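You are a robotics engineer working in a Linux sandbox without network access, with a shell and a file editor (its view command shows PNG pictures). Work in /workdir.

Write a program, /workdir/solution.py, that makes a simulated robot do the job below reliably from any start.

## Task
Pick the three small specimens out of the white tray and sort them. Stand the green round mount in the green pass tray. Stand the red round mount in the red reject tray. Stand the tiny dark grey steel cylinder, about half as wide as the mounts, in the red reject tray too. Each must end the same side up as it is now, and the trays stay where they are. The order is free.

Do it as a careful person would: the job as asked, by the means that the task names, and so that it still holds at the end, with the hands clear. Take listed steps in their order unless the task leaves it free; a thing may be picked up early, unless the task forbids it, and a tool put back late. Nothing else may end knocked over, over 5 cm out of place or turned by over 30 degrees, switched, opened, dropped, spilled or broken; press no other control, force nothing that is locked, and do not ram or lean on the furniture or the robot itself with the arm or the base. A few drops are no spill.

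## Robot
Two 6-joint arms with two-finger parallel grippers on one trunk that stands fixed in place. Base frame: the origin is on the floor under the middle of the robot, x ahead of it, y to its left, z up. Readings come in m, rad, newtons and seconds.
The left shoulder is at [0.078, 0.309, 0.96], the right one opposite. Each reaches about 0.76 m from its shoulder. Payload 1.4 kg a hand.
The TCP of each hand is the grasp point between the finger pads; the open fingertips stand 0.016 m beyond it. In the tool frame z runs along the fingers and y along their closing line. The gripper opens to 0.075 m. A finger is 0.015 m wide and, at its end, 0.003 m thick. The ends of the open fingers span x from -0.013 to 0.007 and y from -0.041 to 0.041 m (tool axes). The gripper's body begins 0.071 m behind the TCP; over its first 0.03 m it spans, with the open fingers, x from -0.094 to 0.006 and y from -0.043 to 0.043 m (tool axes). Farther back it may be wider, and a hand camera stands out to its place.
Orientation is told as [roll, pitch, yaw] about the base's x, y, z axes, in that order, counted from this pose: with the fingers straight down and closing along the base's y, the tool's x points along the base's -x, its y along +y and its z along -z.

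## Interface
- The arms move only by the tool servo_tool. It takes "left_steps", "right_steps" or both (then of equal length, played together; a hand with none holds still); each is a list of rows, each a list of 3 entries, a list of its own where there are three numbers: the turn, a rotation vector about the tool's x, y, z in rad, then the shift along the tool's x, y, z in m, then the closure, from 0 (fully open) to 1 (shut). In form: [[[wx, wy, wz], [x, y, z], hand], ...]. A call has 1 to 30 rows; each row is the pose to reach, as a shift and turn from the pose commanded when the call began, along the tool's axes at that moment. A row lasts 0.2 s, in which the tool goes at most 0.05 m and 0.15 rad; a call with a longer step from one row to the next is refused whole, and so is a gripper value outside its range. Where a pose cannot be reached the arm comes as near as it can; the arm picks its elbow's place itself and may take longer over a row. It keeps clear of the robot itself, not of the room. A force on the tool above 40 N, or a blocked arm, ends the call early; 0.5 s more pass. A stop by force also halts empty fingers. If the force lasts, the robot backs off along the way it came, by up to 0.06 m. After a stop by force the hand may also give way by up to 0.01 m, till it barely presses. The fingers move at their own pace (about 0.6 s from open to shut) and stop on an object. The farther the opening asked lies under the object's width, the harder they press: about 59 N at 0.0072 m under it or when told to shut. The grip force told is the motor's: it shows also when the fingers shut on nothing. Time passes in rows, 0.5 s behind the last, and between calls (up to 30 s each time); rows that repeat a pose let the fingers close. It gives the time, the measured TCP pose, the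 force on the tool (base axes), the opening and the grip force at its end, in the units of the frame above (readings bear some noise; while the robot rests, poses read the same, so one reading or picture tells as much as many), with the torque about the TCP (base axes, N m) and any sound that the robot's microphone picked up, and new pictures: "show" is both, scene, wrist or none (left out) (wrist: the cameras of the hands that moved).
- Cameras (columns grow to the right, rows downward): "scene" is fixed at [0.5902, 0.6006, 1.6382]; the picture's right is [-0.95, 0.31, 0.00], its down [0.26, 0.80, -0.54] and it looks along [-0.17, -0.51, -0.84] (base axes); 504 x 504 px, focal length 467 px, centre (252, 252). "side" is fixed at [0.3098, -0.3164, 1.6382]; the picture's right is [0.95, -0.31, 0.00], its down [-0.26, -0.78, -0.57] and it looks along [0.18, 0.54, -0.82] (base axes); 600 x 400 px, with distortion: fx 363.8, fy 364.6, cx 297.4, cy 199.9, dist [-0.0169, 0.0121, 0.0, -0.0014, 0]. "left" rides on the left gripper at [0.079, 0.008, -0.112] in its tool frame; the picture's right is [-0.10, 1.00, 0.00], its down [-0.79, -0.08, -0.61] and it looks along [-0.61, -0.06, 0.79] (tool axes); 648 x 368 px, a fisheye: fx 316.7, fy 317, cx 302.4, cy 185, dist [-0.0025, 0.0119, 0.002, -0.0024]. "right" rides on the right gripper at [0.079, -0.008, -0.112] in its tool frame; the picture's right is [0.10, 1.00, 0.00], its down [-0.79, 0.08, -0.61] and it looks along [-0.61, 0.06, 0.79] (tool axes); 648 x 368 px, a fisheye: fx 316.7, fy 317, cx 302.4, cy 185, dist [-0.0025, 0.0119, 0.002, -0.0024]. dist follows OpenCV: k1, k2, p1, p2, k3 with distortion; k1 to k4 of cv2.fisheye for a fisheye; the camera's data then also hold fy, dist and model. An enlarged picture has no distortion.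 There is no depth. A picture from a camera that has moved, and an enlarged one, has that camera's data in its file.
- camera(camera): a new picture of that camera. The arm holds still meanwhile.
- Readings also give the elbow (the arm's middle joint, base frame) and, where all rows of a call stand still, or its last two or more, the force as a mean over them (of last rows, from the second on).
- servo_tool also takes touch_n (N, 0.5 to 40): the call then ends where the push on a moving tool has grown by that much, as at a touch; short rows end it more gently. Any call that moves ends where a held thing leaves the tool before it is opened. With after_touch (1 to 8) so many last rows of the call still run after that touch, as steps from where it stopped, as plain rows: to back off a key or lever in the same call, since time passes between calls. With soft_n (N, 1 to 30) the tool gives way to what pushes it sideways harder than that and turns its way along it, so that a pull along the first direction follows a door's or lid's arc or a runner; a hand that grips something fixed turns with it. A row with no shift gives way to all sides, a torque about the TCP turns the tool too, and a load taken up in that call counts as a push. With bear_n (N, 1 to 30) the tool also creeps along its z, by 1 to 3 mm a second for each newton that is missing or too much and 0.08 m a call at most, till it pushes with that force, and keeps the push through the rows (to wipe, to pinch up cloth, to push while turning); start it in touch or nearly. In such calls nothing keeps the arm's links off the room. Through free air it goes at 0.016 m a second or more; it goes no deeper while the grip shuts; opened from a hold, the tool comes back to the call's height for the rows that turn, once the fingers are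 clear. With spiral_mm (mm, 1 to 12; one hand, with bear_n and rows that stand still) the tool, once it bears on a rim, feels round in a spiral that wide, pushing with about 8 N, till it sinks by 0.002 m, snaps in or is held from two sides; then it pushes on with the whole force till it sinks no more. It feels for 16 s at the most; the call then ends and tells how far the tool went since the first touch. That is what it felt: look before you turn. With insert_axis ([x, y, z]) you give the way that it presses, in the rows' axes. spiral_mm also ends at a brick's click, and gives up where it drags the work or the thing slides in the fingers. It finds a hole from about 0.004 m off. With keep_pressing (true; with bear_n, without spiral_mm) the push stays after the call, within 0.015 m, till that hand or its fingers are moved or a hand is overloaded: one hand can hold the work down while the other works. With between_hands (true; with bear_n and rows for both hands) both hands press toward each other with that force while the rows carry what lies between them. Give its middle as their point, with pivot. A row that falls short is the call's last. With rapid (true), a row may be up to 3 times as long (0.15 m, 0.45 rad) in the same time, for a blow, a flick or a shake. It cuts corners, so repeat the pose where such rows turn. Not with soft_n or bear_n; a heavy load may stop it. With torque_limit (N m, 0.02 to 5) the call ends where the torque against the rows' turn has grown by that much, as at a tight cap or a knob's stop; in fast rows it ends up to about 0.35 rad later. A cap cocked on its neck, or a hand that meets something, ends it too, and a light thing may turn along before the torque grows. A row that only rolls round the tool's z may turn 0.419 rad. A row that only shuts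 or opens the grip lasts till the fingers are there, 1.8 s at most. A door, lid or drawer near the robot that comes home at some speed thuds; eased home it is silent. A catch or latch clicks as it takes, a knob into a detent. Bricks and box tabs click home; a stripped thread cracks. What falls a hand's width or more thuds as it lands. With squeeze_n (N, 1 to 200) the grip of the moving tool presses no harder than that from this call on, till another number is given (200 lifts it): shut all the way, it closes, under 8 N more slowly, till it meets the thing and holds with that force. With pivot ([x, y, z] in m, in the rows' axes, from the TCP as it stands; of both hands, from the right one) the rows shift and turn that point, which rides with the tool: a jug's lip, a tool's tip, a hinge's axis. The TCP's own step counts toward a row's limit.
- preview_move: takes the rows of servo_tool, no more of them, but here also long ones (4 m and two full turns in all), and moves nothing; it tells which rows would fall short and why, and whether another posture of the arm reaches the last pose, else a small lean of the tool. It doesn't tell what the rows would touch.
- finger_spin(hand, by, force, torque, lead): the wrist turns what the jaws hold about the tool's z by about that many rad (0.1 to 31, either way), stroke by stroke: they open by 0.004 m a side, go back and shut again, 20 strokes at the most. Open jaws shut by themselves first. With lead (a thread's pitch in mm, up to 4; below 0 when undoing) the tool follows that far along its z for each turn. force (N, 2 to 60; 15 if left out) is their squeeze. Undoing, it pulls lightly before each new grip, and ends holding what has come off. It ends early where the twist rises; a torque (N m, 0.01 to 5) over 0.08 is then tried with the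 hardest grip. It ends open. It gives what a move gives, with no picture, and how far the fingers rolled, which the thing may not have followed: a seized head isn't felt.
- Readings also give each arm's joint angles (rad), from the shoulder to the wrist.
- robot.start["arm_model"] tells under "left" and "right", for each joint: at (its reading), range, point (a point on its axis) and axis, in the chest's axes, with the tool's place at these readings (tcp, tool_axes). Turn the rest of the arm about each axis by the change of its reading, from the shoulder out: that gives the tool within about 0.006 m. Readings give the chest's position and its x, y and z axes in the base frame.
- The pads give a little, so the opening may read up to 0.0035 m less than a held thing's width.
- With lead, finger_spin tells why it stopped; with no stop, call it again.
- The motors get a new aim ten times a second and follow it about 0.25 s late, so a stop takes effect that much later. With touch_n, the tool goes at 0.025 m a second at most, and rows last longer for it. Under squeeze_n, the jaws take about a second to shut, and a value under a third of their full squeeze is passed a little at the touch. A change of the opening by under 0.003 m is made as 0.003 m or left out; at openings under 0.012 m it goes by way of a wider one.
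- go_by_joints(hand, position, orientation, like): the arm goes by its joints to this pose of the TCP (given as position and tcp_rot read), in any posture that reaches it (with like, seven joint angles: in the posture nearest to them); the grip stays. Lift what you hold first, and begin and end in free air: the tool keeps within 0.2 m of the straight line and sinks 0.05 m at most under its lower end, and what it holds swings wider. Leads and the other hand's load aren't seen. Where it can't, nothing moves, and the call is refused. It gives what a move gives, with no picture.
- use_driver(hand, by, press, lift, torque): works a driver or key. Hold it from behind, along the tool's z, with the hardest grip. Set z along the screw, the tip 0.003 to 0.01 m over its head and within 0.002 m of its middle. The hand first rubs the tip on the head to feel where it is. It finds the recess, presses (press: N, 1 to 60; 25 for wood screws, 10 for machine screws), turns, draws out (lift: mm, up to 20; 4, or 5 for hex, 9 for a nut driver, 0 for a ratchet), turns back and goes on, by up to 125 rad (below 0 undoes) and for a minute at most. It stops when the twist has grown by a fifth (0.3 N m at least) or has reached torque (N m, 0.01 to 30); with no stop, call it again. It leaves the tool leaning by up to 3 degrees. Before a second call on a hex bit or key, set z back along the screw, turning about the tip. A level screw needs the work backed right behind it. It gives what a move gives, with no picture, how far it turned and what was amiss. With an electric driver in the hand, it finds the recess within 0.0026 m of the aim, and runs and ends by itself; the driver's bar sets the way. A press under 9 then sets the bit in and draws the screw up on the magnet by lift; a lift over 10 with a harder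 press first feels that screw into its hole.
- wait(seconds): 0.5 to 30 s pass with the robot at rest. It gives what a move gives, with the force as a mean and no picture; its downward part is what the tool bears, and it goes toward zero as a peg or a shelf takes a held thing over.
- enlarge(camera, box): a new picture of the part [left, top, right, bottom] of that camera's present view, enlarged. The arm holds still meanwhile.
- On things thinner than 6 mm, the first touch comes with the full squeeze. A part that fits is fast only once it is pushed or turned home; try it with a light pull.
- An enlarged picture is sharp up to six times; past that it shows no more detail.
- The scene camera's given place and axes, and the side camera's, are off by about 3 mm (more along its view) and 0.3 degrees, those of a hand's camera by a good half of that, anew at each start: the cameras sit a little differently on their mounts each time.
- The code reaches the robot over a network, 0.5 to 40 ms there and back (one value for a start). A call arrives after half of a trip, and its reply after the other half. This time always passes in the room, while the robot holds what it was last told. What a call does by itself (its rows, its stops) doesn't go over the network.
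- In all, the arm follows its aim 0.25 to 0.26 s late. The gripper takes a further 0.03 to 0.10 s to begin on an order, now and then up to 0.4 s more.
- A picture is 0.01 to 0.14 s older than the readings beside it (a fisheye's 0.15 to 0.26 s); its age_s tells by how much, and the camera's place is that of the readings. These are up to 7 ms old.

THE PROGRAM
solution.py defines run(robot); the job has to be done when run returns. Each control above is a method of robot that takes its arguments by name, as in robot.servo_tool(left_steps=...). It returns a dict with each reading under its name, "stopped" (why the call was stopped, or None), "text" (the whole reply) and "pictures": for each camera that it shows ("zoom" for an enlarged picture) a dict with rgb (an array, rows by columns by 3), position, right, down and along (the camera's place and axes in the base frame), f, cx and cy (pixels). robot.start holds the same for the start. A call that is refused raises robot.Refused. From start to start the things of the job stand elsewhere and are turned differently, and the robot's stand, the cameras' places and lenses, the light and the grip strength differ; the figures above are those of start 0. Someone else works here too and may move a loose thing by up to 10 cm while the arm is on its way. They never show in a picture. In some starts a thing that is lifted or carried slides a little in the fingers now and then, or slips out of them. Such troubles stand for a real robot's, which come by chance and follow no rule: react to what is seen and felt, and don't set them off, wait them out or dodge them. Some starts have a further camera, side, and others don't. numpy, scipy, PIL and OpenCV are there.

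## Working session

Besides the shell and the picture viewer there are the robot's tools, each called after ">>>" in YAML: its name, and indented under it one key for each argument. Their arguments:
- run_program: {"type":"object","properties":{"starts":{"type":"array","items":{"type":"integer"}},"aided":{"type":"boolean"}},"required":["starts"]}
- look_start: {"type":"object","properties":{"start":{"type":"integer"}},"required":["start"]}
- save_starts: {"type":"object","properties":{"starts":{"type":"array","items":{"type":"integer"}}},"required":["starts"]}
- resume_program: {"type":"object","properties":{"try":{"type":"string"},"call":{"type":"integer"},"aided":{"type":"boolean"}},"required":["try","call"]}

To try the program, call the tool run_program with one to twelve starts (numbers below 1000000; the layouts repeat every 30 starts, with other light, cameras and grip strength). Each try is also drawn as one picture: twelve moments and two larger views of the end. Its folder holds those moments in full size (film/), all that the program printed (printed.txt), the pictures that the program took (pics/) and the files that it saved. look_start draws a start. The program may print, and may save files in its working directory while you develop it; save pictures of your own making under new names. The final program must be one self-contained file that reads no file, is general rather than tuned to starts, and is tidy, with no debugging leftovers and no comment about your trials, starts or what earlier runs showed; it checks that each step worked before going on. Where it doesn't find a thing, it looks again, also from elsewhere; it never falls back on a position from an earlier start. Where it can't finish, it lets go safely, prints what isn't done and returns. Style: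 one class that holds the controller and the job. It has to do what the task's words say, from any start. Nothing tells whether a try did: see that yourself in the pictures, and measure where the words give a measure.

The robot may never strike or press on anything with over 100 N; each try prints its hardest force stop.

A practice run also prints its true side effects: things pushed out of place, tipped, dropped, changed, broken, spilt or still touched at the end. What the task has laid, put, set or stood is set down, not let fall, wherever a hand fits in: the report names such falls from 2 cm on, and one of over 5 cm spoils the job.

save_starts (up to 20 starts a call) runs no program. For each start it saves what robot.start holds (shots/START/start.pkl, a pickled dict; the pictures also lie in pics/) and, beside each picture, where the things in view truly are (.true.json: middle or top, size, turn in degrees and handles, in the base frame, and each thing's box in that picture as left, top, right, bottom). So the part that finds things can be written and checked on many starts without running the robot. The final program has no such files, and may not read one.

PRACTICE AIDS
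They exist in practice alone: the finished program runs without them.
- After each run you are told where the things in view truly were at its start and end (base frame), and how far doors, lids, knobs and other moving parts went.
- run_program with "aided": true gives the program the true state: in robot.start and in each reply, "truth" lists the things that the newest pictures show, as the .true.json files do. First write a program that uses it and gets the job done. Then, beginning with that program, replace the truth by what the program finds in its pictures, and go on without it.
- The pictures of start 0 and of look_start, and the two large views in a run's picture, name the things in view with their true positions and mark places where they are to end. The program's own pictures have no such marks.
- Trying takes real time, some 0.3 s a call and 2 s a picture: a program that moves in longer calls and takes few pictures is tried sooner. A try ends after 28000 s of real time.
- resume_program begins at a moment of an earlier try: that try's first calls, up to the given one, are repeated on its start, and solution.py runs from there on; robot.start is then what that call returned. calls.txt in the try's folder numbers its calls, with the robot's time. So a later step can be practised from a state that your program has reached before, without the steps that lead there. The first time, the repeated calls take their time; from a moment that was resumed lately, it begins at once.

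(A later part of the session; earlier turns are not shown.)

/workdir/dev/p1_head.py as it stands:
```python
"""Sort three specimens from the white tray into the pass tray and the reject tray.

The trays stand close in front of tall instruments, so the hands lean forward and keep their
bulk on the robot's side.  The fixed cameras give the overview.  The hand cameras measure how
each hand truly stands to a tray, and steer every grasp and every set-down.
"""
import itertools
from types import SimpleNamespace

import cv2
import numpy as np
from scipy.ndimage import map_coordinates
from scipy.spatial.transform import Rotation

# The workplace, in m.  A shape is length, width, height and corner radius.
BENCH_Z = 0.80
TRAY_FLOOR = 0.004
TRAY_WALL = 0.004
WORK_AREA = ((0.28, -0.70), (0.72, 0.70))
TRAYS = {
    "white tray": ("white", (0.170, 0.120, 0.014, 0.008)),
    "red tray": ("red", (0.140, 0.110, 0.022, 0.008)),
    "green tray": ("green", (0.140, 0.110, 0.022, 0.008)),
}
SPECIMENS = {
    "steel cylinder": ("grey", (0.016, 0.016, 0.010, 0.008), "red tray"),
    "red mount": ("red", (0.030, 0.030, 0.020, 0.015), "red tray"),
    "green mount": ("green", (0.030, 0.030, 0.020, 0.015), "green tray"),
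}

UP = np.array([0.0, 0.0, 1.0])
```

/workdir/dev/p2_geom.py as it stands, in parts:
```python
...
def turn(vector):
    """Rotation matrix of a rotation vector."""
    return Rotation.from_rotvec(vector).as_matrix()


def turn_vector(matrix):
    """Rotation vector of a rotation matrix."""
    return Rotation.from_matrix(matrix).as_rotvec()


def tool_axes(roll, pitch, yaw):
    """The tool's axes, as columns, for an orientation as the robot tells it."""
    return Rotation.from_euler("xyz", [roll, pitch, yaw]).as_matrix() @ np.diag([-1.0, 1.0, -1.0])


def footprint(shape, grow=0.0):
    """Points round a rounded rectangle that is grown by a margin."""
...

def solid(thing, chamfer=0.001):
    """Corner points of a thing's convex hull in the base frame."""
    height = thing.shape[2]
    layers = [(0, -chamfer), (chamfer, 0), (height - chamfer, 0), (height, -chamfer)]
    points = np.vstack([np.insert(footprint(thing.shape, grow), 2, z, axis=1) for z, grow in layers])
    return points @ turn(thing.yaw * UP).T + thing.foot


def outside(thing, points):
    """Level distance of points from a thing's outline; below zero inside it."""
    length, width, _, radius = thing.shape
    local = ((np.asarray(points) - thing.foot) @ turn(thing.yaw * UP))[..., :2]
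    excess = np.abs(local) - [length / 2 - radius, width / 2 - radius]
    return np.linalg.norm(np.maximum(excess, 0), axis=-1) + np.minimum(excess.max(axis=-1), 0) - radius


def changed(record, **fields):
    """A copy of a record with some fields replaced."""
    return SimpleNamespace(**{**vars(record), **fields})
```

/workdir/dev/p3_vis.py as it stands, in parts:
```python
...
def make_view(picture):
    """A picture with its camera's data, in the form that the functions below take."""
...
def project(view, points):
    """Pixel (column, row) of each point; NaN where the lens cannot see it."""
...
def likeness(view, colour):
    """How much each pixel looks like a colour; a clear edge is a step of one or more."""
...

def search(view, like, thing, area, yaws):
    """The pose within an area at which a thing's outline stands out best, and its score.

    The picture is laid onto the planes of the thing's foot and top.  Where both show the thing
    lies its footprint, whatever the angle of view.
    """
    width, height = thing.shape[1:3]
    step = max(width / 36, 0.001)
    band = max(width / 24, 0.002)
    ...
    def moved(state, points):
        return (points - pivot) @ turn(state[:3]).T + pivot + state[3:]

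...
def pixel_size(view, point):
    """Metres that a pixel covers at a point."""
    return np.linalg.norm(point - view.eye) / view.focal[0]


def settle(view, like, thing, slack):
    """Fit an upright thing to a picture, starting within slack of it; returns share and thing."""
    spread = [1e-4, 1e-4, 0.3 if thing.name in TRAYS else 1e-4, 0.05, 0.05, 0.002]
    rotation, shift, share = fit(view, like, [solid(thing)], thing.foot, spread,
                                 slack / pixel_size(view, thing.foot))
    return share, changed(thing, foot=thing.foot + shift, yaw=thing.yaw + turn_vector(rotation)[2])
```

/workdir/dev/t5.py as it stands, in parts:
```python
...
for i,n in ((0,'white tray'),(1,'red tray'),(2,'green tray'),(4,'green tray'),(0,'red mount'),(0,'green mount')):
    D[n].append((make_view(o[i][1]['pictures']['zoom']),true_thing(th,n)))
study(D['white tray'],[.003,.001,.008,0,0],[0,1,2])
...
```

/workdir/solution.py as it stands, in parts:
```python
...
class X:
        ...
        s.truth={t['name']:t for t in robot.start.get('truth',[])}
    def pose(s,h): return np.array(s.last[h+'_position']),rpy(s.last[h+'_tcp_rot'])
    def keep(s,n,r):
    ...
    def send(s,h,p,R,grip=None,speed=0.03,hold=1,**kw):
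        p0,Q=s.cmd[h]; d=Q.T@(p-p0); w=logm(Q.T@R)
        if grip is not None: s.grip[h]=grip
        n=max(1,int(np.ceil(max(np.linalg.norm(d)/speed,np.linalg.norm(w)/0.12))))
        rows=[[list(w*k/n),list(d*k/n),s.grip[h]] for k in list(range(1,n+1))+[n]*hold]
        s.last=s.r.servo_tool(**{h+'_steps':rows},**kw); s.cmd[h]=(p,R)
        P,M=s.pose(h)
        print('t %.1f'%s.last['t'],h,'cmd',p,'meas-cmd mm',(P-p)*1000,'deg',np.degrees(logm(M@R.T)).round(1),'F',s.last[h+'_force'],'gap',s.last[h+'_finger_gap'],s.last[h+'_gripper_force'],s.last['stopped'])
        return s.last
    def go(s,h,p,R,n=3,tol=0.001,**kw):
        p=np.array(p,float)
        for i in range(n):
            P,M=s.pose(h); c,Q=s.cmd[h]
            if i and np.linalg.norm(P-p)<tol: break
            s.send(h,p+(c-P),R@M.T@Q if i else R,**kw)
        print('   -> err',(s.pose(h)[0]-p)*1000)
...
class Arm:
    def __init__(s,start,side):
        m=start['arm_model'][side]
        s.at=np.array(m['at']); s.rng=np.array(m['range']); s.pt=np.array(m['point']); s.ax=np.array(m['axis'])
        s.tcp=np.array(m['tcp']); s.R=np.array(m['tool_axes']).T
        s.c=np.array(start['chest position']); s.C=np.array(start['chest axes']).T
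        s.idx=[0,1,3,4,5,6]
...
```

View /workdir/dev/a.png

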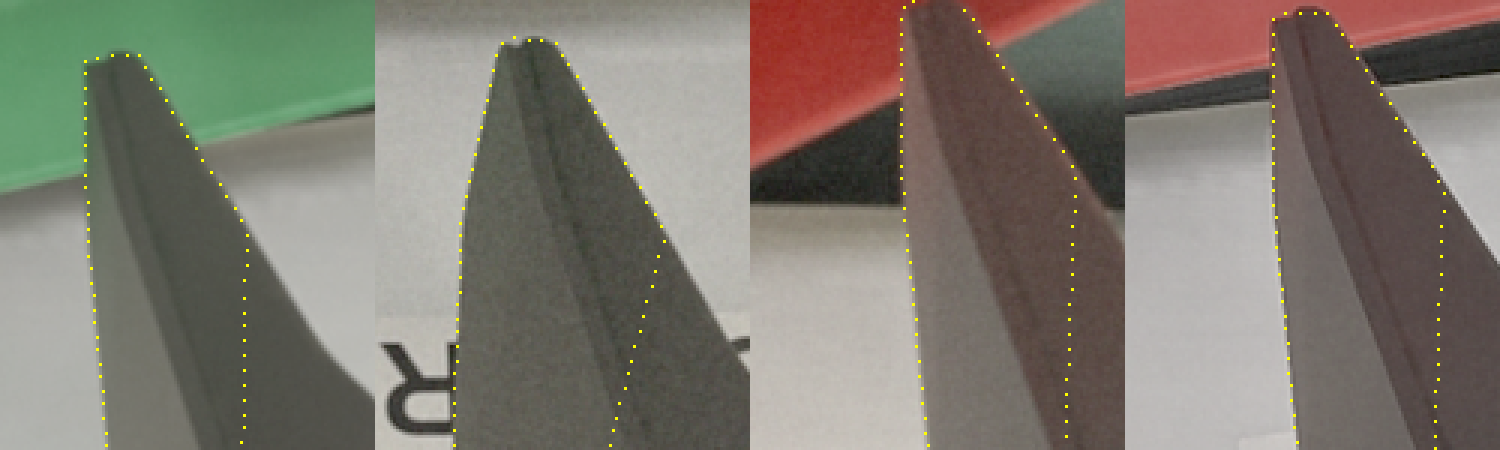

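```bash
cd /workdir/dev; python3 - <<'E'
s=open('p2_geom.py').read()
a=s.index('def solid('); b=s.index('def outside(')
s=s[:a]+'''def solid(thing):
    """Corner points of a thing's convex hull in the base frame; its edges are rounded."""
    height = thing.shape[2]
    low, high = (0.0035, 0.0018) if thing.name in TRAYS else (0.0008, 0.0008)
    layers = [(0, low), (0.3 * low, 0.3 * low), (low, 0),
              (height - high, 0), (height - 0.3 * high, 0.3 * high), (height, high)]
    points = np.vstack([np.insert(footprint(thing.shape, -inset), 2, z, axis=1) for z, inset in layers])
    return points @ turn(thing.yaw * UP).T + thing.foot


'''+s[b:]
s+='''

def fingers(outline, gap):
    """The points of both fingers in the tool frame, from those of one."""
    return [(outline + [0, gap / 2, 0]) * [1, side, 1] for side in (1, -1)]


def arm_frames(chain, angles):
    """TCP, tool axes, and each joint's point and axis, at the given joint angles."""
    rotation, shift = chain.chest_axes, chain.chest
    points, axes = [], []
    for point, axis, change in zip(chain.points, chain.axes, angles - chain.at):
        step = turn(axis * change)
        shift = shift + rotation @ (point - step @ point)
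        rotation = rotation @ step
        points.append(rotation @ point + shift)
        axes.append(rotation @ axis)
    return rotation @ chain.tcp + shift, rotation @ chain.tool, np.array(points), np.array(axes)


def arm_posture(chain, position, axes):
    """Joint angles that bring the tool to a pose, or None."""
    angles = chain.at.copy()
    for _ in range(30):
        tcp, tool, points, joint_axes = arm_frames(chain, angles)
        error = np.r_[position - tcp, 0.2 * turn_vector(axes @ tool.T)]
        if np.linalg.norm(error) < 3e-4:
            return angles
        slopes = np.c_[np.cross(joint_axes, tcp - points), 0.2 * joint_axes].T
        step = np.linalg.solve(slopes.T @ slopes + 1e-4 * np.eye(len(angles)), slopes.T @ error)
        step *= min(1.0, 0.4 / np.abs(step).max())
        angles = np.clip(angles + step, *chain.limits.T)
    return None
'''
open('p2_geom.py','w').write(s)
s=open('p1_head.py').read()
s=s.replace('''UP = np''','''# The hand, in its tool frame.  The y of a finger counts outward from its pad.
FULL_GAP = 0.075
NIP = np.array([0.006, 0.0, 0.016])  # the fingers' lowest corner when the hand leans
FINGERTIP = np.array([
    (0.0053, 0.0, -0.001), (0.006, 0.0, 0.0147), (0.0047, 0.0, 0.016), (-0.0058, 0.0, 0.016),
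    (-0.021, 0.0, -0.001), (0.0053, 0.0058, -0.001), (0.006, 0.0026, 0.0147),
    (0.0047, 0.0026, 0.016), (-0.0058, 0.0026, 0.016), (-0.021, 0.0058, -0.001)])
FINGER = np.vstack([FINGERTIP, [(0.006, 0.0042, 0.007), (0.006, 0.012, -0.012), (0.006, 0.019, -0.025)]])
BODY = np.array([(-0.094, -0.05, -0.065), (-0.094, 0.05, -0.065)])
WRIST = np.array([-0.044, 0.0, -0.1665])
WRIST_MOTOR = (0.095, 0.033)  # length from the wrist, and radius

# How the work is done.  Heights are those of the nip.
LEAN = np.radians(40)
PARKING = np.array([0.28, 0.45, 0.96])
LOOK_BACK = 0.095
LOOK_Z = BENCH_Z + 0.085
HOVER_Z = BENCH_Z + 0.042
FINGER_ROOM = 0.007
SQUEEZE_N = 30

UP = np''')
open('p1_head.py','w').write(s)
E
cat > p4_ctl.py <<'E'


# ----------------------------------------------------------------------------------- the job

class SpecimenSorter:
    """Finds the trays and specimens, and carries each specimen to its tray.

    Poses in this class are true ones.  Each hand keeps the turn and the shift (hand.twist,
    hand.offset) that lead from its readings to its true pose.  A step that does not work out
    raises RuntimeError, after which the specimen is looked for anew.
    """

    def __init__(self, robot):
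        self.robot = robot
        self.reading = robot.start
        self.fixed_cameras = [name for name in ("scene", "side") if name in robot.start["pictures"]]
        self.hands = [self.make_hand(side) for side in ("left", "right")]
        self.things = {}
        self.done = set()
        self.lane_x = None
        self.back_x = None

    def make_hand(self, side):
        model = self.reading["arm_model"][side]
        live = [i for i, axis in enumerate(model["axis"]) if np.any(axis)]
        at, limits, points, axes = (np.array(model[key], float)[live] for key in ("at", "range", "point", "axis"))
        chain = SimpleNamespace(
            at=at, limits=limits, points=points, axes=axes / np.linalg.norm(axes, axis=1, keepdims=True),
            tcp=np.array(model["tcp"]), tool=np.array(model["tool_axes"]).T,
            chest=np.array(self.reading["chest position"]), chest_axes=np.array(self.reading["chest axes"]).T)
        hand = SimpleNamespace(side=side, chain=chain, twist=np.eye(3), offset=np.zeros(3), measured=False,
                               camera_shift=None, gap=FULL_GAP, parked=False, load=None)
        hand.aim, hand.aim_axes = self.read_pose(hand)
        return hand

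    # ---- moving

    def read_pose(self, hand):
        """TCP and tool axes as the robot reads them."""
        return np.array(self.reading[hand.side + "_position"]), tool_axes(*self.reading[hand.side + "_tcp_rot"])

    def true_pose(self, hand):
        """Nip and tool axes as they truly are."""
        position, axes = self.read_pose(hand)
        axes = hand.twist @ axes
        return position + hand.offset + axes @ NIP, axes

    @staticmethod
    def as_read(hand, nip, yaw):
        """What the robot reads when the leaning hand is truly at this place and yaw."""
        axes = tool_axes(0, -LEAN, yaw)
        return nip - axes @ NIP - hand.offset, hand.twist.T @ axes

    def send(self, hand, position, axes, speed=0.15, pause=1, **options):
        """Command a straight, smooth move to a pose of the readings' frame."""
        shift, spin = position - hand.aim, turn_vector(axes @ hand.aim_axes.T)
        rows = int(np.ceil(max(np.linalg.norm(shift) / (0.2 * speed), np.linalg.norm(spin) / 0.08, 1)))
        shares = np.arange(1, rows + 1) / rows
        shares = np.r_[shares - 0.5 * np.sin(2 * np.pi * shares) / (2 * np.pi), np.ones(pause)]
        closure = float(np.clip(1 - hand.gap / FULL_GAP, 0, 1))
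        reached = 0.0
        for part in np.array_split(shares, len(shares) // 30 + 1):
            steps = [[(hand.aim_axes.T @ spin * share).tolist(), (hand.aim_axes.T @ shift * share).tolist(), closure]
                     for share in part - reached]
            self.reading = self.robot.servo_tool(**{hand.side + "_steps": steps}, **options)
            if self.reading["stopped"]:
                hand.aim, hand.aim_axes = self.read_pose(hand)
                raise RuntimeError(f"the {hand.side} hand was stopped: {self.reading['stopped']}")
            hand.aim = hand.aim + shift * (part[-1] - reached)
            hand.aim_axes = turn(spin * (part[-1] - reached)) @ hand.aim_axes
            reached = part[-1]

    def miss(self, hand, nip):
        """The way from where the nip is to where it should be."""
        return nip - self.true_pose(hand)[0]

    def move(self, hand, nip, yaw=0.0, speed=0.15, tolerance=0.006):
        """Go straight to a pose, and make up for what the soft joints leave short."""
        position, axes = self.as_read(hand, nip, yaw)
        if arm_posture(hand.chain, position, axes) is None:
            raise RuntimeError(f"the {hand.side} hand cannot reach {np.round(nip, 3)}")
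        hand.parked = False
        self.send(hand, position, axes, speed)
        self.correct(hand, nip, tolerance)

    def correct(self, hand, nip, tolerance):
        """Shift the command by what is missing, till the nip is close enough."""
        for _ in range(3):
            miss = self.miss(hand, nip)
            if np.linalg.norm(miss) < tolerance:
                return
            self.send(hand, hand.aim + 0.8 * miss, hand.aim_axes, 0.05)

    def rise(self, hand, z):
        """Go straight up to a height."""
        for _ in range(3):
            lacking = z - self.true_pose(hand)[0][2]
            if lacking < 0.003:
                return
            self.send(hand, hand.aim + lacking * UP, hand.aim_axes, 0.05)

    def descend(self, hand, nip):
        """Come straight down onto a place, in steps that each correct the one before."""
        for height in (0.014, 0.005, 0.0):
            self.send(hand, hand.aim + self.miss(hand, nip + height * UP), hand.aim_axes, 0.04)

    def travel(self, hand, nip, yaw=0.0, tolerance=0.006):
        """Go to a pose along the lane of the trays, with the other hand out of the way."""
        for other in self.hands:
            if other is not hand:
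                self.park(other)
        self.rise(hand, min(nip[2], LOOK_Z))
        speed = 0.08 if hand.load else 0.15
        start = self.true_pose(hand)[0]
        if abs(start[1] - nip[1]) > 0.06:
            for end in (start, nip):
                if end[0] > self.lane_x + 0.01:
                    self.move(hand, np.array([self.lane_x, end[1], max(end[2], nip[2])]), yaw, speed, 0.012)
        self.move(hand, nip, yaw, speed, tolerance)

    def park(self, hand):
        """Take a hand back to its own side."""
        if hand.parked:
            return
        self.rise(hand, LOOK_Z)
        start = self.true_pose(hand)[0]
        if self.lane_x is not None and start[0] > self.lane_x:
            self.send(hand, hand.aim - [start[0] - self.lane_x + 0.02, 0, 0], hand.aim_axes)
        self.move(hand, PARKING * [1, 1 if hand.side == "left" else -1, 1], tolerance=0.03)
        hand.parked = True

    def set_gap(self, hand, gap):
        """Open or shut the fingers, and give them time."""
        hand.gap = gap
        self.send(hand, hand.aim, hand.aim_axes, pause=5 if gap == 0 else 2, squeeze_n=SQUEEZE_N)

    # ---- seeing

    def picture(self, camera, box=None):
        """A new view from a camera, or an enlarged one of a box in it."""
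        if box is None:
            return make_view(self.robot.camera(camera=camera)["pictures"][camera])
        return make_view(self.robot.enlarge(camera=camera, box=box)["pictures"]["zoom"])

    def in_tool_frame(self, view, reading, side):
        """A hand camera's view with its place told in the tool frame."""
        axes = tool_axes(*reading[side + "_tcp_rot"])
        return changed(view, eye=axes.T @ (view.eye - reading[side + "_position"]), axes=axes.T @ view.axes)

    def in_base_frame(self, hand, view):
        """A view told in the tool frame, put at its true place."""
        nip, axes = self.true_pose(hand)
        shift = np.zeros(3) if hand.camera_shift is None else hand.camera_shift
        return changed(view, eye=nip + axes @ (view.eye + shift - NIP), axes=axes @ view.axes)

    def hand_picture(self, hand, points=None):
        """A view from a hand, told in the tool frame; enlarged about points of that frame, if given."""
        box = None
        if points is not None:
            whole = self.in_tool_frame(make_view(self.robot.start["pictures"][hand.side]), self.robot.start, hand.side)
            box = frame_box(whole, points)
        return self.in_tool_frame(self.picture(hand.side, box), self.reading, hand.side)

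    def check_camera(self, hand):
        """Measure on the fingertips how the hand's camera sits off its nominal place."""
        tips = fingers(FINGERTIP, self.reading[hand.side + "_finger_gap"])
        view = self.hand_picture(hand, np.vstack(tips) * [1, 1.3, 1.5])
        _, shift, share = fit(view, likeness(view, "grey"), tips, np.zeros(3), [1e-5] * 3 + [0.003] * 3,
                              0.005 / pixel_size(view, NIP), usable=lambda points: points[:, 2] > 0.001)
        if share > 0.6 and np.linalg.norm(shift) < 0.01:
            hand.camera_shift = -shift

    def register(self, hand, picture, name):
        """Find a tray in a hand's picture, and learn from it how the hand truly stands.

        The tray lies level on the bench, which gives the hand's tilt and height.  If it is about
        where it was, it gives the rest of the hand's pose too; otherwise it has been moved.
        """
        view = self.in_base_frame(hand, picture)
        pivot = self.read_pose(hand)[0] + hand.offset
        known = self.things.get(name)
        tray = known or make_thing(name, BENCH_Z)
        like = likeness(view, tray.colour)
        area = (pivot[:2] - [0.06, 0.2], pivot[:2] + [0.22, 0.2])
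        doubt = np.radians(2.0 if hand.measured else 6.0)
        guesses = []
        for tilt in itertools.product(np.linspace(-doubt, doubt, 3 if hand.measured else 5), repeat=2):
            tilt = turn([*tilt, 0])
            tilted = changed(view, eye=pivot + tilt @ (view.eye - pivot), axes=tilt @ view.axes)
            guesses.append((*search(tilted, like, tray, area, TRAY_YAWS), tilt))
        fits = []
        for _, guess, tilt in sorted(guesses, key=lambda entry: -entry[0])[:3]:
            corners = (solid(guess) - pivot) @ tilt + pivot
            rotation, shift, share = fit(view, like, [corners], pivot,
                                         [doubt, doubt, 0.2, 0.03, 0.03, doubt / 10], 10)
            fits.append((share, guess, rotation @ tilt.T, shift))
        share, guess, rotation, shift = max(fits, key=lambda entry: entry[0])
        level = Rotation.align_vectors([UP], [rotation @ UP])[0].as_matrix()
        foot = pivot + level @ (rotation @ (guess.foot - pivot) + shift)
        yaw = guess.yaw + turn_vector(level @ rotation)[2]
        if share < 0.4 or abs(foot[2] - BENCH_Z) > 0.025 or np.linalg.norm(turn_vector(level)) > 0.2:
            return False

        swing = (tray.yaw - yaw + np.pi / 2) % np.pi - np.pi / 2
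        turned = pivot + turn(swing * UP) @ (foot - pivot)
        if known and abs(swing) < 2 * doubt + 0.02 and np.linalg.norm((turned - known.foot)[:2]) < doubt / 6 + 0.01:
            hand.twist = turn(swing * UP) @ level @ hand.twist
            hand.offset = hand.offset + known.foot - turned
        else:
            hand.twist = level @ hand.twist
            hand.offset = hand.offset + (BENCH_Z - foot[2]) * UP
            self.things[name] = changed(tray, foot=np.r_[foot[:2], BENCH_Z], yaw=yaw)
        hand.measured = True
        return True

    def tray_under(self, point):
        """The tray that a point is over, or None."""
        for name in TRAYS:
            if name in self.things and outside(self.things[name], point) < 0:
                return self.things[name]
        return None

    def ground(self, point):
        """A point's place on what lies under it."""
        return np.r_[point[:2], BENCH_Z + (TRAY_FLOOR if self.tray_under(point) else 0)]

    def spot(self, view, name, area):
        """A specimen that stands in an area of a view, or None."""
        specimen = make_thing(name, BENCH_Z + TRAY_FLOOR)
        like = likeness(view, specimen.colour)
        if specimen.colour == "grey":
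            for other in SPECIMENS:
                if other != name and other in self.things:
                    blank(view, like, solid(self.things[other]))
        score, specimen = search(view, like, specimen, area, [0.0])
        if score < 0.45:
            return None
        tray = self.tray_under(specimen.foot)

        def over_the_rim(points):
            rays = view.eye - points
            heights = np.maximum(BENCH_Z + tray.shape[2] - points[:, 2:], 0)
            return outside(tray, points + rays * heights / rays[:, 2:]) < -TRAY_WALL - 0.001

        specimen = changed(specimen, foot=self.ground(specimen.foot))
        share, specimen = settle(view, like, specimen, 0.003, over_the_rim if tray else None)
        return specimen if share > 0.5 else None

    def survey(self):
        """Find the trays with the fixed cameras."""
        views = [self.picture(camera) for camera in self.fixed_cameras]
        for name in TRAYS:
            found = []
            for view in views:
                tray = make_thing(name, BENCH_Z)
                like = likeness(view, tray.colour)
                score, tray = search(view, like, tray, WORK_AREA, TRAY_YAWS)
                if score > 0.45:
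                    found.append((score, settle(view, like, tray, 0.008)[1]))
            if found:
                tray = max(found, key=lambda entry: entry[0])[1]
                self.things[name] = changed(tray, foot=np.r_[tray.foot[:2], BENCH_Z])

    def look_at(self, hand, name):
        """Look at a tray from in front of it; returns the view."""
        self.travel(hand, np.r_[self.things[name].foot[:2] - [LOOK_BACK, 0], LOOK_Z], tolerance=0.012)
        if hand.camera_shift is None:
            self.set_gap(hand, 0.06)
            self.check_camera(hand)
        picture = self.hand_picture(hand)
        if not self.register(hand, picture, name):
            raise RuntimeError(f"the {name} is not where it was")
        return self.in_base_frame(hand, picture)

    def take_stock(self, view, tray):
        """Note the specimens in and near a tray."""
        area = (tray.foot[:2] - [0.09, 0.18], tray.foot[:2] + [0.09, 0.18])
        for name in reversed(SPECIMENS):
            specimen = None if name in self.done else self.spot(view, name, area)
            if specimen:
                self.things[name] = changed(specimen, foot=self.ground(specimen.foot))

    def close_look(self, hand, name):
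        """Measure a specimen under the hand in an enlarged picture; returns it, or None."""
        foot = self.things[name].foot
        nip, axes = self.true_pose(hand)
        region = foot + np.array(list(itertools.product((-0.03, 0.03), (-0.035, 0.035), (0, 0.02))))
        view = self.in_base_frame(hand, self.hand_picture(hand, (region - nip) @ axes + NIP))
        specimen = self.spot(view, name, (foot[:2] - 0.02, foot[:2] + 0.02))
        if specimen:
            self.things[name] = changed(specimen, foot=self.ground(specimen.foot))
            hand.offset = hand.offset + self.things[name].foot - specimen.foot
            return self.things[name]
        return None

    # ---- planning

    @staticmethod
    def nip_for(specimen, foot):
        """Where the nip is when the fingers hold a specimen that stands at a place."""
        return foot + (0.0045 if specimen.shape[2] > 0.015 else 0.0015) * UP

    def clearance(self, points, name):
        """Least distance from points to the trays' walls and to the specimens but one."""
        least = np.inf
        for thing in self.things.values():
            if thing.name != name:
                across = outside(thing, points)
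                if thing.name in TRAYS:
                    across = np.abs(across + TRAY_WALL / 2) - TRAY_WALL / 2
                above = points[:, 2] - thing.foot[2] - thing.shape[2]
                least = min(least, np.maximum(across, above).min())
        return least

    def finger_clearance(self, specimen, foot, yaw):
        points = np.vstack(fingers(FINGER, specimen.shape[0] + 2 * FINGER_ROOM)) - NIP
        return self.clearance(points @ tool_axes(0, -LEAN, yaw).T + self.nip_for(specimen, foot), specimen.name)

    def can_work(self, hand, specimen, foot, yaw, bend):
        """Whether a hand reaches a place with its elbow bent, and stays in front of the instruments."""
        nip = self.nip_for(specimen, foot)
        axes = tool_axes(0, -LEAN, yaw)
        tray = self.tray_under(foot)
        limit = max(self.back_x, solid(tray)[:, 0].max() - 0.02) if tray else self.back_x
        if ((BODY - NIP) @ axes.T + nip)[:, 0].max() > limit:
            return False
        angles = arm_posture(hand.chain, *self.as_read(hand, nip, yaw))
        if angles is None or angles[2] < bend + (0 if hand.measured else 0.25):
            return False
        wrist = nip + axes @ (WRIST - NIP)
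        motor = hand.twist @ arm_frames(hand.chain, angles)[3][4]
        motor *= -np.sign(motor @ axes[:, 0])
        return wrist[0] + WRIST_MOTOR[0] * motor[0] + WRIST_MOTOR[1] * np.hypot(*motor[1:]) < limit

    def choose(self, hand, specimen, places, bend=0.55):
        """The best of some (cost, foot) places for a hand and a specimen: (cost, foot, yaw) or None."""
        options = []
        for (cost, foot), yaw in itertools.product(places, HAND_YAWS):
            room = self.finger_clearance(specimen, foot, yaw)
            if room > 0.0015:
                options.append((cost + 0.03 * abs(yaw) + 4 * max(0.008 - room, 0), foot, yaw))
        shoulder = hand.chain.chest + hand.chain.chest_axes @ hand.chain.points[0]
        for cost, foot, yaw in sorted(options, key=lambda option: option[0]):
            if np.linalg.norm((foot - shoulder)[:2]) < ARM_SPAN and self.can_work(hand, specimen, foot, yaw, bend):
                return cost, foot, yaw
        return None

    def places_in(self, tray, specimen):
        """Free (cost, foot) places in a tray; a tray for two specimens is filled from its ends."""
        shared = sum(entry[2] == tray.name for entry in SPECIMENS.values()) > 1
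        ends = np.outer([-1, 1], turn(tray.yaw * UP)[:, 0]) * (0.025 if shared else 0)
        wanted = tray.foot + ends - [0.005, 0, 0]
        places = []
        for x, y in itertools.product(np.arange(-0.06, 0.061, 0.01), repeat=2):
            foot = tray.foot + [x, y, TRAY_FLOOR]
            room = self.clearance(foot[None], specimen.name) - specimen.shape[0] / 2
            if outside(tray, foot) < 0 and room > 0.012:
                cost = np.linalg.norm((wanted - foot)[:, :2], axis=1).min() + 0.3 * x + 2 * max(0.025 - room, 0)
                places.append((cost, foot))
        return places

    def relay_places(self, specimen):
        """Places where a specimen may wait for the other hand: in the white tray, or else in any."""
        return [(cost + (0 if name == "white tray" else 1), foot)
                for name in TRAYS for cost, foot in self.places_in(self.things[name], specimen)]

    def plan(self, specimen):
        """The hand that moves a specimen next, and the tray that it takes it to."""
        goal = self.things[SPECIMENS[specimen.name][2]]
        for bend in (1.2, 0.6):
            takers = [hand for hand in self.hands if self.choose(hand, specimen, [(0, specimen.foot)], bend)]
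            for hand in sorted(takers, key=lambda hand: hand.parked):
                if self.choose(hand, specimen, self.places_in(goal, specimen), bend):
                    return hand, goal.name, None
        for hand in takers:
            other, = (each for each in self.hands if each is not hand)
            for _, foot in sorted(self.relay_places(specimen), key=lambda place: place[0]):
                if all(self.choose(each, specimen, [(0, foot)], 0.7) for each in (other, hand)):
                    return hand, self.tray_under(foot).name, foot
        raise RuntimeError(f"no hand can bring the {specimen.name} to the {goal.name}")

    # ---- handling

    def holds(self, hand, specimen):
        """Whether the fingers are as far apart as the specimen is wide."""
        return -0.0055 < self.reading[hand.side + "_finger_gap"] - specimen.shape[0] < 0.002

    def pick(self, hand, name):
        """Take a specimen and lift it clear."""
        specimen = self.things[name]
        tray = self.tray_under(specimen.foot)
        self.take_stock(self.look_at(hand, tray.name), self.things[tray.name])
        self.set_gap(hand, specimen.shape[0] + 2 * FINGER_ROOM)
        for _ in range(3):
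            specimen = self.things[name]
            choice = self.choose(hand, specimen, [(0, specimen.foot)])
            if choice is None:
                raise RuntimeError(f"the {hand.side} hand cannot take the {name}")
            self.travel(hand, np.r_[specimen.foot[:2], HOVER_Z], choice[2], 0.004)
            specimen = self.close_look(hand, name)
            if specimen is None:
                raise RuntimeError(f"the {name} is not where it was")
            if np.linalg.norm(self.miss(hand, specimen.foot)[:2]) < 0.008:
                break
        nip = self.nip_for(specimen, specimen.foot)
        self.descend(hand, nip)
        self.correct(hand, nip, 0.0015)
        self.close_look(hand, name)
        specimen = self.things[name]
        self.correct(hand, self.nip_for(specimen, specimen.foot), 0.0025)
        self.set_gap(hand, 0)
        if not self.holds(hand, specimen):
            raise RuntimeError(f"the fingers missed the {name}")
        hand.load = self.things.pop(name)
        self.rise(hand, HOVER_Z)

    def place(self, hand, tray_name, relay):
        """Carry the held specimen to a tray, set it down and let go."""
        specimen = hand.load
        for visit in range(4):
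            places = [(0, relay)] if relay is not None else self.places_in(self.things[tray_name], specimen)
            choice = self.choose(hand, specimen, places)
            if choice is None:
                raise RuntimeError(f"the {hand.side} hand cannot reach into the {tray_name}")
            _, foot, yaw = choice
            if visit and np.linalg.norm(self.miss(hand, foot)[:2]) < 0.02:
                break
            self.travel(hand, np.r_[foot[:2] - [0.01, 0], HOVER_Z], yaw)
            if not self.register(hand, self.hand_picture(hand), tray_name):
                raise RuntimeError(f"the {tray_name} is not where it was")
        self.move(hand, np.r_[foot[:2], HOVER_Z], yaw, 0.05, 0.005)
        self.set_down(hand, foot)

    def set_down(self, hand, foot):
        """Lower the held specimen till the ground stops it, and let go."""
        specimen = hand.load
        self.descend(hand, self.nip_for(specimen, foot) + 0.003 * UP)
        lag = self.read_pose(hand)[0][2] - hand.aim[2]
        for _ in range(10):
            self.send(hand, hand.aim - 0.003 * UP, hand.aim_axes, 0.02)
            pressed = self.read_pose(hand)[0][2] - hand.aim[2] - lag
            if pressed > 0.005:
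                break
        self.send(hand, hand.aim + pressed * UP, hand.aim_axes, 0.02)
        self.things[specimen.name] = changed(specimen, foot=self.ground(self.true_pose(hand)[0]))
        hand.load = None
        self.set_gap(hand, specimen.shape[0] + 2 * FINGER_ROOM)
        self.rise(hand, HOVER_Z)

    # ---- the whole job

    def run(self):
        self.survey()
        white = self.things["white tray"]
        self.lane_x, self.back_x = white.foot[0], solid(white)[:, 0].max()
        for hand in self.hands:
            self.park(hand)
        hand = self.hands[0] if white.foot[1] > 0.1 else self.hands[1]
        self.take_stock(self.look_at(hand, "white tray"), white)
        for name in SPECIMENS:
            while name not in self.done:
                hand, tray_name, relay = self.plan(self.things[name])
                self.pick(hand, name)
                self.place(hand, tray_name, relay)
                self.close_look(hand, name)
                if relay is None:
                    self.done.add(name)
                    self.look_at(hand, tray_name)
        for hand in self.hands:
            self.park(hand)


def run(robot):
    SpecimenSorter(robot).run()
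E
python3 - <<'E'
s=open('p1_head.py').read()
s=s.replace('SQUEEZE_N = 30\n','SQUEEZE_N = 30\nARM_SPAN = 0.66\nHAND_YAWS = np.radians(np.arange(-45, 46, 15))\nTRAY_YAWS = np.radians(np.arange(0, 180, 7.5))\n')
open('p1_head.py','w').write(s)
s=open('p2_geom.py').read()
s=s.replace('def solid(','''def make_thing(name, z):
    """A tray or specimen that stands at a height; its place is still to be found."""
    colour, shape = (TRAYS.get(name) or SPECIMENS[name])[:2]
    return SimpleNamespace(name=name, colour=colour, shape=shape, foot=z * UP, yaw=0.0)


def solid(''')
open('p2_geom.py','w').write(s)
s=open('p3_vis.py').read()
s=s.replace('def settle(view, like, thing, slack):','def settle(view, like, thing, slack, usable=None):').replace('slack / pixel_size(view, thing.foot))','slack / pixel_size(view, thing.foot), usable)')
s=s.replace('def search(','''def blank(view, like, corners):
    """Take a convex solid out of a likeness image."""
    pixels = project(view, corners)
    if np.isfinite(pixels).all():
        cv2.fillConvexPoly(like, cv2.convexHull(np.rint(pixels).astype(np.int32)), float(np.nanmin(like)))


def frame_box(view, points):
    """The square part of a view that holds some points, as left, top, right, bottom."""
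    pixels = project(view, points)
    low, high = np.nanmin(pixels, axis=0), np.nanmax(pixels, axis=0)
    size = np.array(view.rgb.shape[1::-1])
    width = int(min((high - low).max() + 4, size.min()))
    corner = np.clip((low + high - width) / 2, 0, size - width).astype(int)
    return [*corner.tolist(), *(corner + width).tolist()]


def search(''')
open('p3_vis.py','w').write(s)
E
cat > hooks.py <<'E'


# ---- development hooks
import pickle as _pk, traceback as _tb
_LOG = []; _REC = []
def _f(v):
    if isinstance(v, SimpleNamespace):
        if hasattr(v, 'side'): return v.side[0].upper()
        if hasattr(v, 'foot'): return f"<{v.name} {np.round(v.foot*1000,1).tolist()} {np.degrees(v.yaw):.0f}>"
        return '<view>'
    if isinstance(v, np.ndarray): return str(np.round(v*1000, 1).tolist()) if v.size <= 3 else '<arr>'
    if isinstance(v, (tuple, list)): return '(' + ','.join(map(_f, v[:4])) + ')'
    if isinstance(v, float): return f'{v:.3f}'
    return '<fn>' if callable(v) else str(v)
class _Robot:
    def __init__(s, r): s.r = r; s.start = r.start; s.Refused = r.Refused; _REC.append(('start', {}, r.start)); s.npic = 0
    def __getattr__(s, n):
        def call(**k):
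            o = getattr(s.r, n)(**k); _REC.append((n, k, o))
            if n in ('camera', 'enlarge'): s.npic += 1; _LOG.append(f"    [{len(_REC)-1}] pic {s.npic} {k}")
            return o
        return call
def _wrap(n):
    fn = getattr(SpecimenSorter, n)
    def w(self, *a, **k):
        if n in _TOP: _LOG.append(f"[{len(_REC)-1}] t{self.reading['t']} {n} {_f(a)}")
        o = fn(self, *a, **k); x = ''
        h = a[0] if a and hasattr(a[0], 'side') else None
        if n == 'send':
            r = self.reading; x = f"nip {_f(self.true_pose(h)[0])} lag {_f(self.read_pose(h)[0]-h.aim)} F {r[h.side+'_force']} gap {r[h.side+'_finger_gap']} {r[h.side+'_gripper_force']}"
            x += ' '.join(l for l in r['text'].split('\n') if 'sound' in l or 'hear' in l)
            _LOG.append(f"      [{len(_REC)-1}] {h.side[0]} {x}"); return o
        if n in ('register', 'close_look'): x = f"E {np.degrees(turn_vector(h.twist)).round(1).tolist()} d {_f(h.offset)} nip {_f(self.true_pose(h)[0])}"
        if n == 'register': x += ' ' + _f(self.things.get(a[2]))
        if n == 'check_camera': x = _f(h.camera_shift)
        if n == 'survey': x = ' '.join(map(_f, self.things.values()))
        if n not in _TOP or o is not None or x: _LOG.append(f"  {n} {_f(a)} -> {_f(o)} {x}")
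        return o
    setattr(SpecimenSorter, n, w)
_TOP = ('pick', 'place', 'set_down', 'look_at', 'park_', 'find', 'recover', 'inspect', 'right_up', 'find_tray')
for _n in _TOP + ('send', 'register', 'close_look', 'check_camera', 'survey', 'plan', 'spot', 'stands'):
    if hasattr(SpecimenSorter, _n): _wrap(_n)
_fit = fit
def fit(*a, **k):
    o = _fit(*a, **k); _LOG.append(f"        fit share {o[2]:.2f}"); return o
_run = run
def run(robot):
    try: _run(_Robot(robot))
    except Exception: print(_tb.format_exc()[-700:])
    finally:
        open('log.txt', 'w').write('\n'.join(_LOG)); _pk.dump(_REC, open('rec.pkl', 'wb'))
E
cat > build.sh <<'E'
#!/bin/bash
cd /workdir/dev
if [ "$1" = final ]; then cat p[0-9]_*.py > ../solution.py; else cat p[0-9]_*.py hooks.py $1 > ../solution.py; fi
python3 -m py_compile ../solution.py; rm -rf ../__pycache__
E
chmod +x build.sh; ./build.sh
```

```text
(no output)
```

>>> run_program:
  starts: [0]

```text
start 0: the program ran to its end; ended at 91 s after 79 calls; force stops 0; side effects: none; picture: runs/006_start0/film.png
truly, at the start (base frame, m): etched resin mount middle [0.523, 0.459, 0.814], turned -61.0 degrees; green pass tray middle [0.55, -0.08, 0.811], turned -163.0 degrees; polished resin mount middle [0.577, 0.407, 0.814], turned -101.0 degrees; red reject tray middle [0.52, 0.251, 0.811], turned 1.0 degrees; bolt section middle [0.53, 0.357, 0.809], turned 180.0 degrees; white mount tray middle [0.55, 0.407, 0.807], turned -90.0 degrees; spectrometer power switch middle [0.615, -0.02, 0.885], turned to 0.0 degrees (shut 0.0, open 70.0); spectrometer spark button middle [0.623, 0.2, 0.89], slid to -0.0 (shut 0.0, open 0.003); spectrometer setting sample middle [0.57, 0.727, 0.807], turned -100.0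 degrees
truly, at the end (base frame, m): etched resin mount middle [0.524, 0.46, 0.814], turned -61.0 degrees; green pass tray middle [0.55, -0.08, 0.811], turned -163.0 degrees; polished resin mount middle [0.541, 0.25, 0.814], turned -102.0 degrees; red reject tray middle [0.52, 0.251, 0.811], turned 1.0 degrees; bolt section middle [0.49, 0.248, 0.809], turned -179.0 degrees; white mount tray middle [0.551, 0.41, 0.807], turned -90.0 degrees; second hardness bench drawer middle [0.64, 0.31, 0.665], slid to 0.0 (shut 0.0, open 0.38); spectrometer setting sample middle [0.57, 0.727, 0.807], turned -100.0 degrees; spectrometer spark button middle [0.623, 0.2, 0.89], slid to -0.0 (shut 0.0, open 0.003); steel test disc middle [0.543, -0.588, 0.811], turned -93.0 degrees; microscope picture button middle [0.703, 0.78, 0.865], slid to -0.0 (shut 0.0, open 0.003); steel test disc middle [0.543, -0.65, 0.811], turned -109.0 degrees; microscope focus dial middle [0.81, 0.715, 0.865], turned to 0.0 degrees (shut 0.0, open 240.0); steel test disc middle [0.597, -0.588, 0.811], turned -106.0 degrees; blue disc tray middle [0.57, -0.65, 0.807], turned -90.0 degrees; steel test disc middle [0.543, -0.712, 0.811], turned -90.0 degrees
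truly, parts that move: spectrometer power switch turns from 0 (shut) to 70 (open) degrees: 0 at the start, 0 to 0 on the way, 0 at the end; spectrometer spark button slides from 0 (shut) to 3 (open) mm: -0 at the start, -0 to -0 on the way, -0 at the end; micro tester power switch turns from 0 (shut) to 70 (open) degrees: 0 at the start, 0 to 0 on the way, 0 at the end; second hardness bench drawer slides from 0 (shut) to 380 (open) mm: 0 at the start, 0 to 0 on the way, 0 at the end; microscope focus dial turns from 0 (shut) to 240 (open) degrees: 0 at the start, 0 to 0 on the way, 0 at the end; spark stand clamp lever turns from -4 (shut) to 100 (open) degrees: 100 at the start, 100 to 100 on the way, 100 at the end; microscope picture button slides from 0 (shut) to 3 (open) mm: -0 at the start, -0 to -0 on the way, -0 at the end
Traceback (most recent call last):
  File "solution.py", line 868, in run
    try: _run(_Robot(robot))
         ~~~~^^^^^^^^^^^^^^^
  File "solution.py", line 820, in run
    SpecimenSorter(robot).run()
    ~~~~~~~~~~~~~~~~~~~~~~~~~^^
  File "solution.py", line 809, in run
    self.pick(hand, name)
    ~~~~~~~~~^^^^^^^^^^^^
  File "solution.py", line 847, in w
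    o = fn(self, *a, **k); x = ''
  File "solution.py", line 748, in pick
    raise RuntimeError(f"the {name} is not where it was")
RuntimeError: the green mount is not where it was
```

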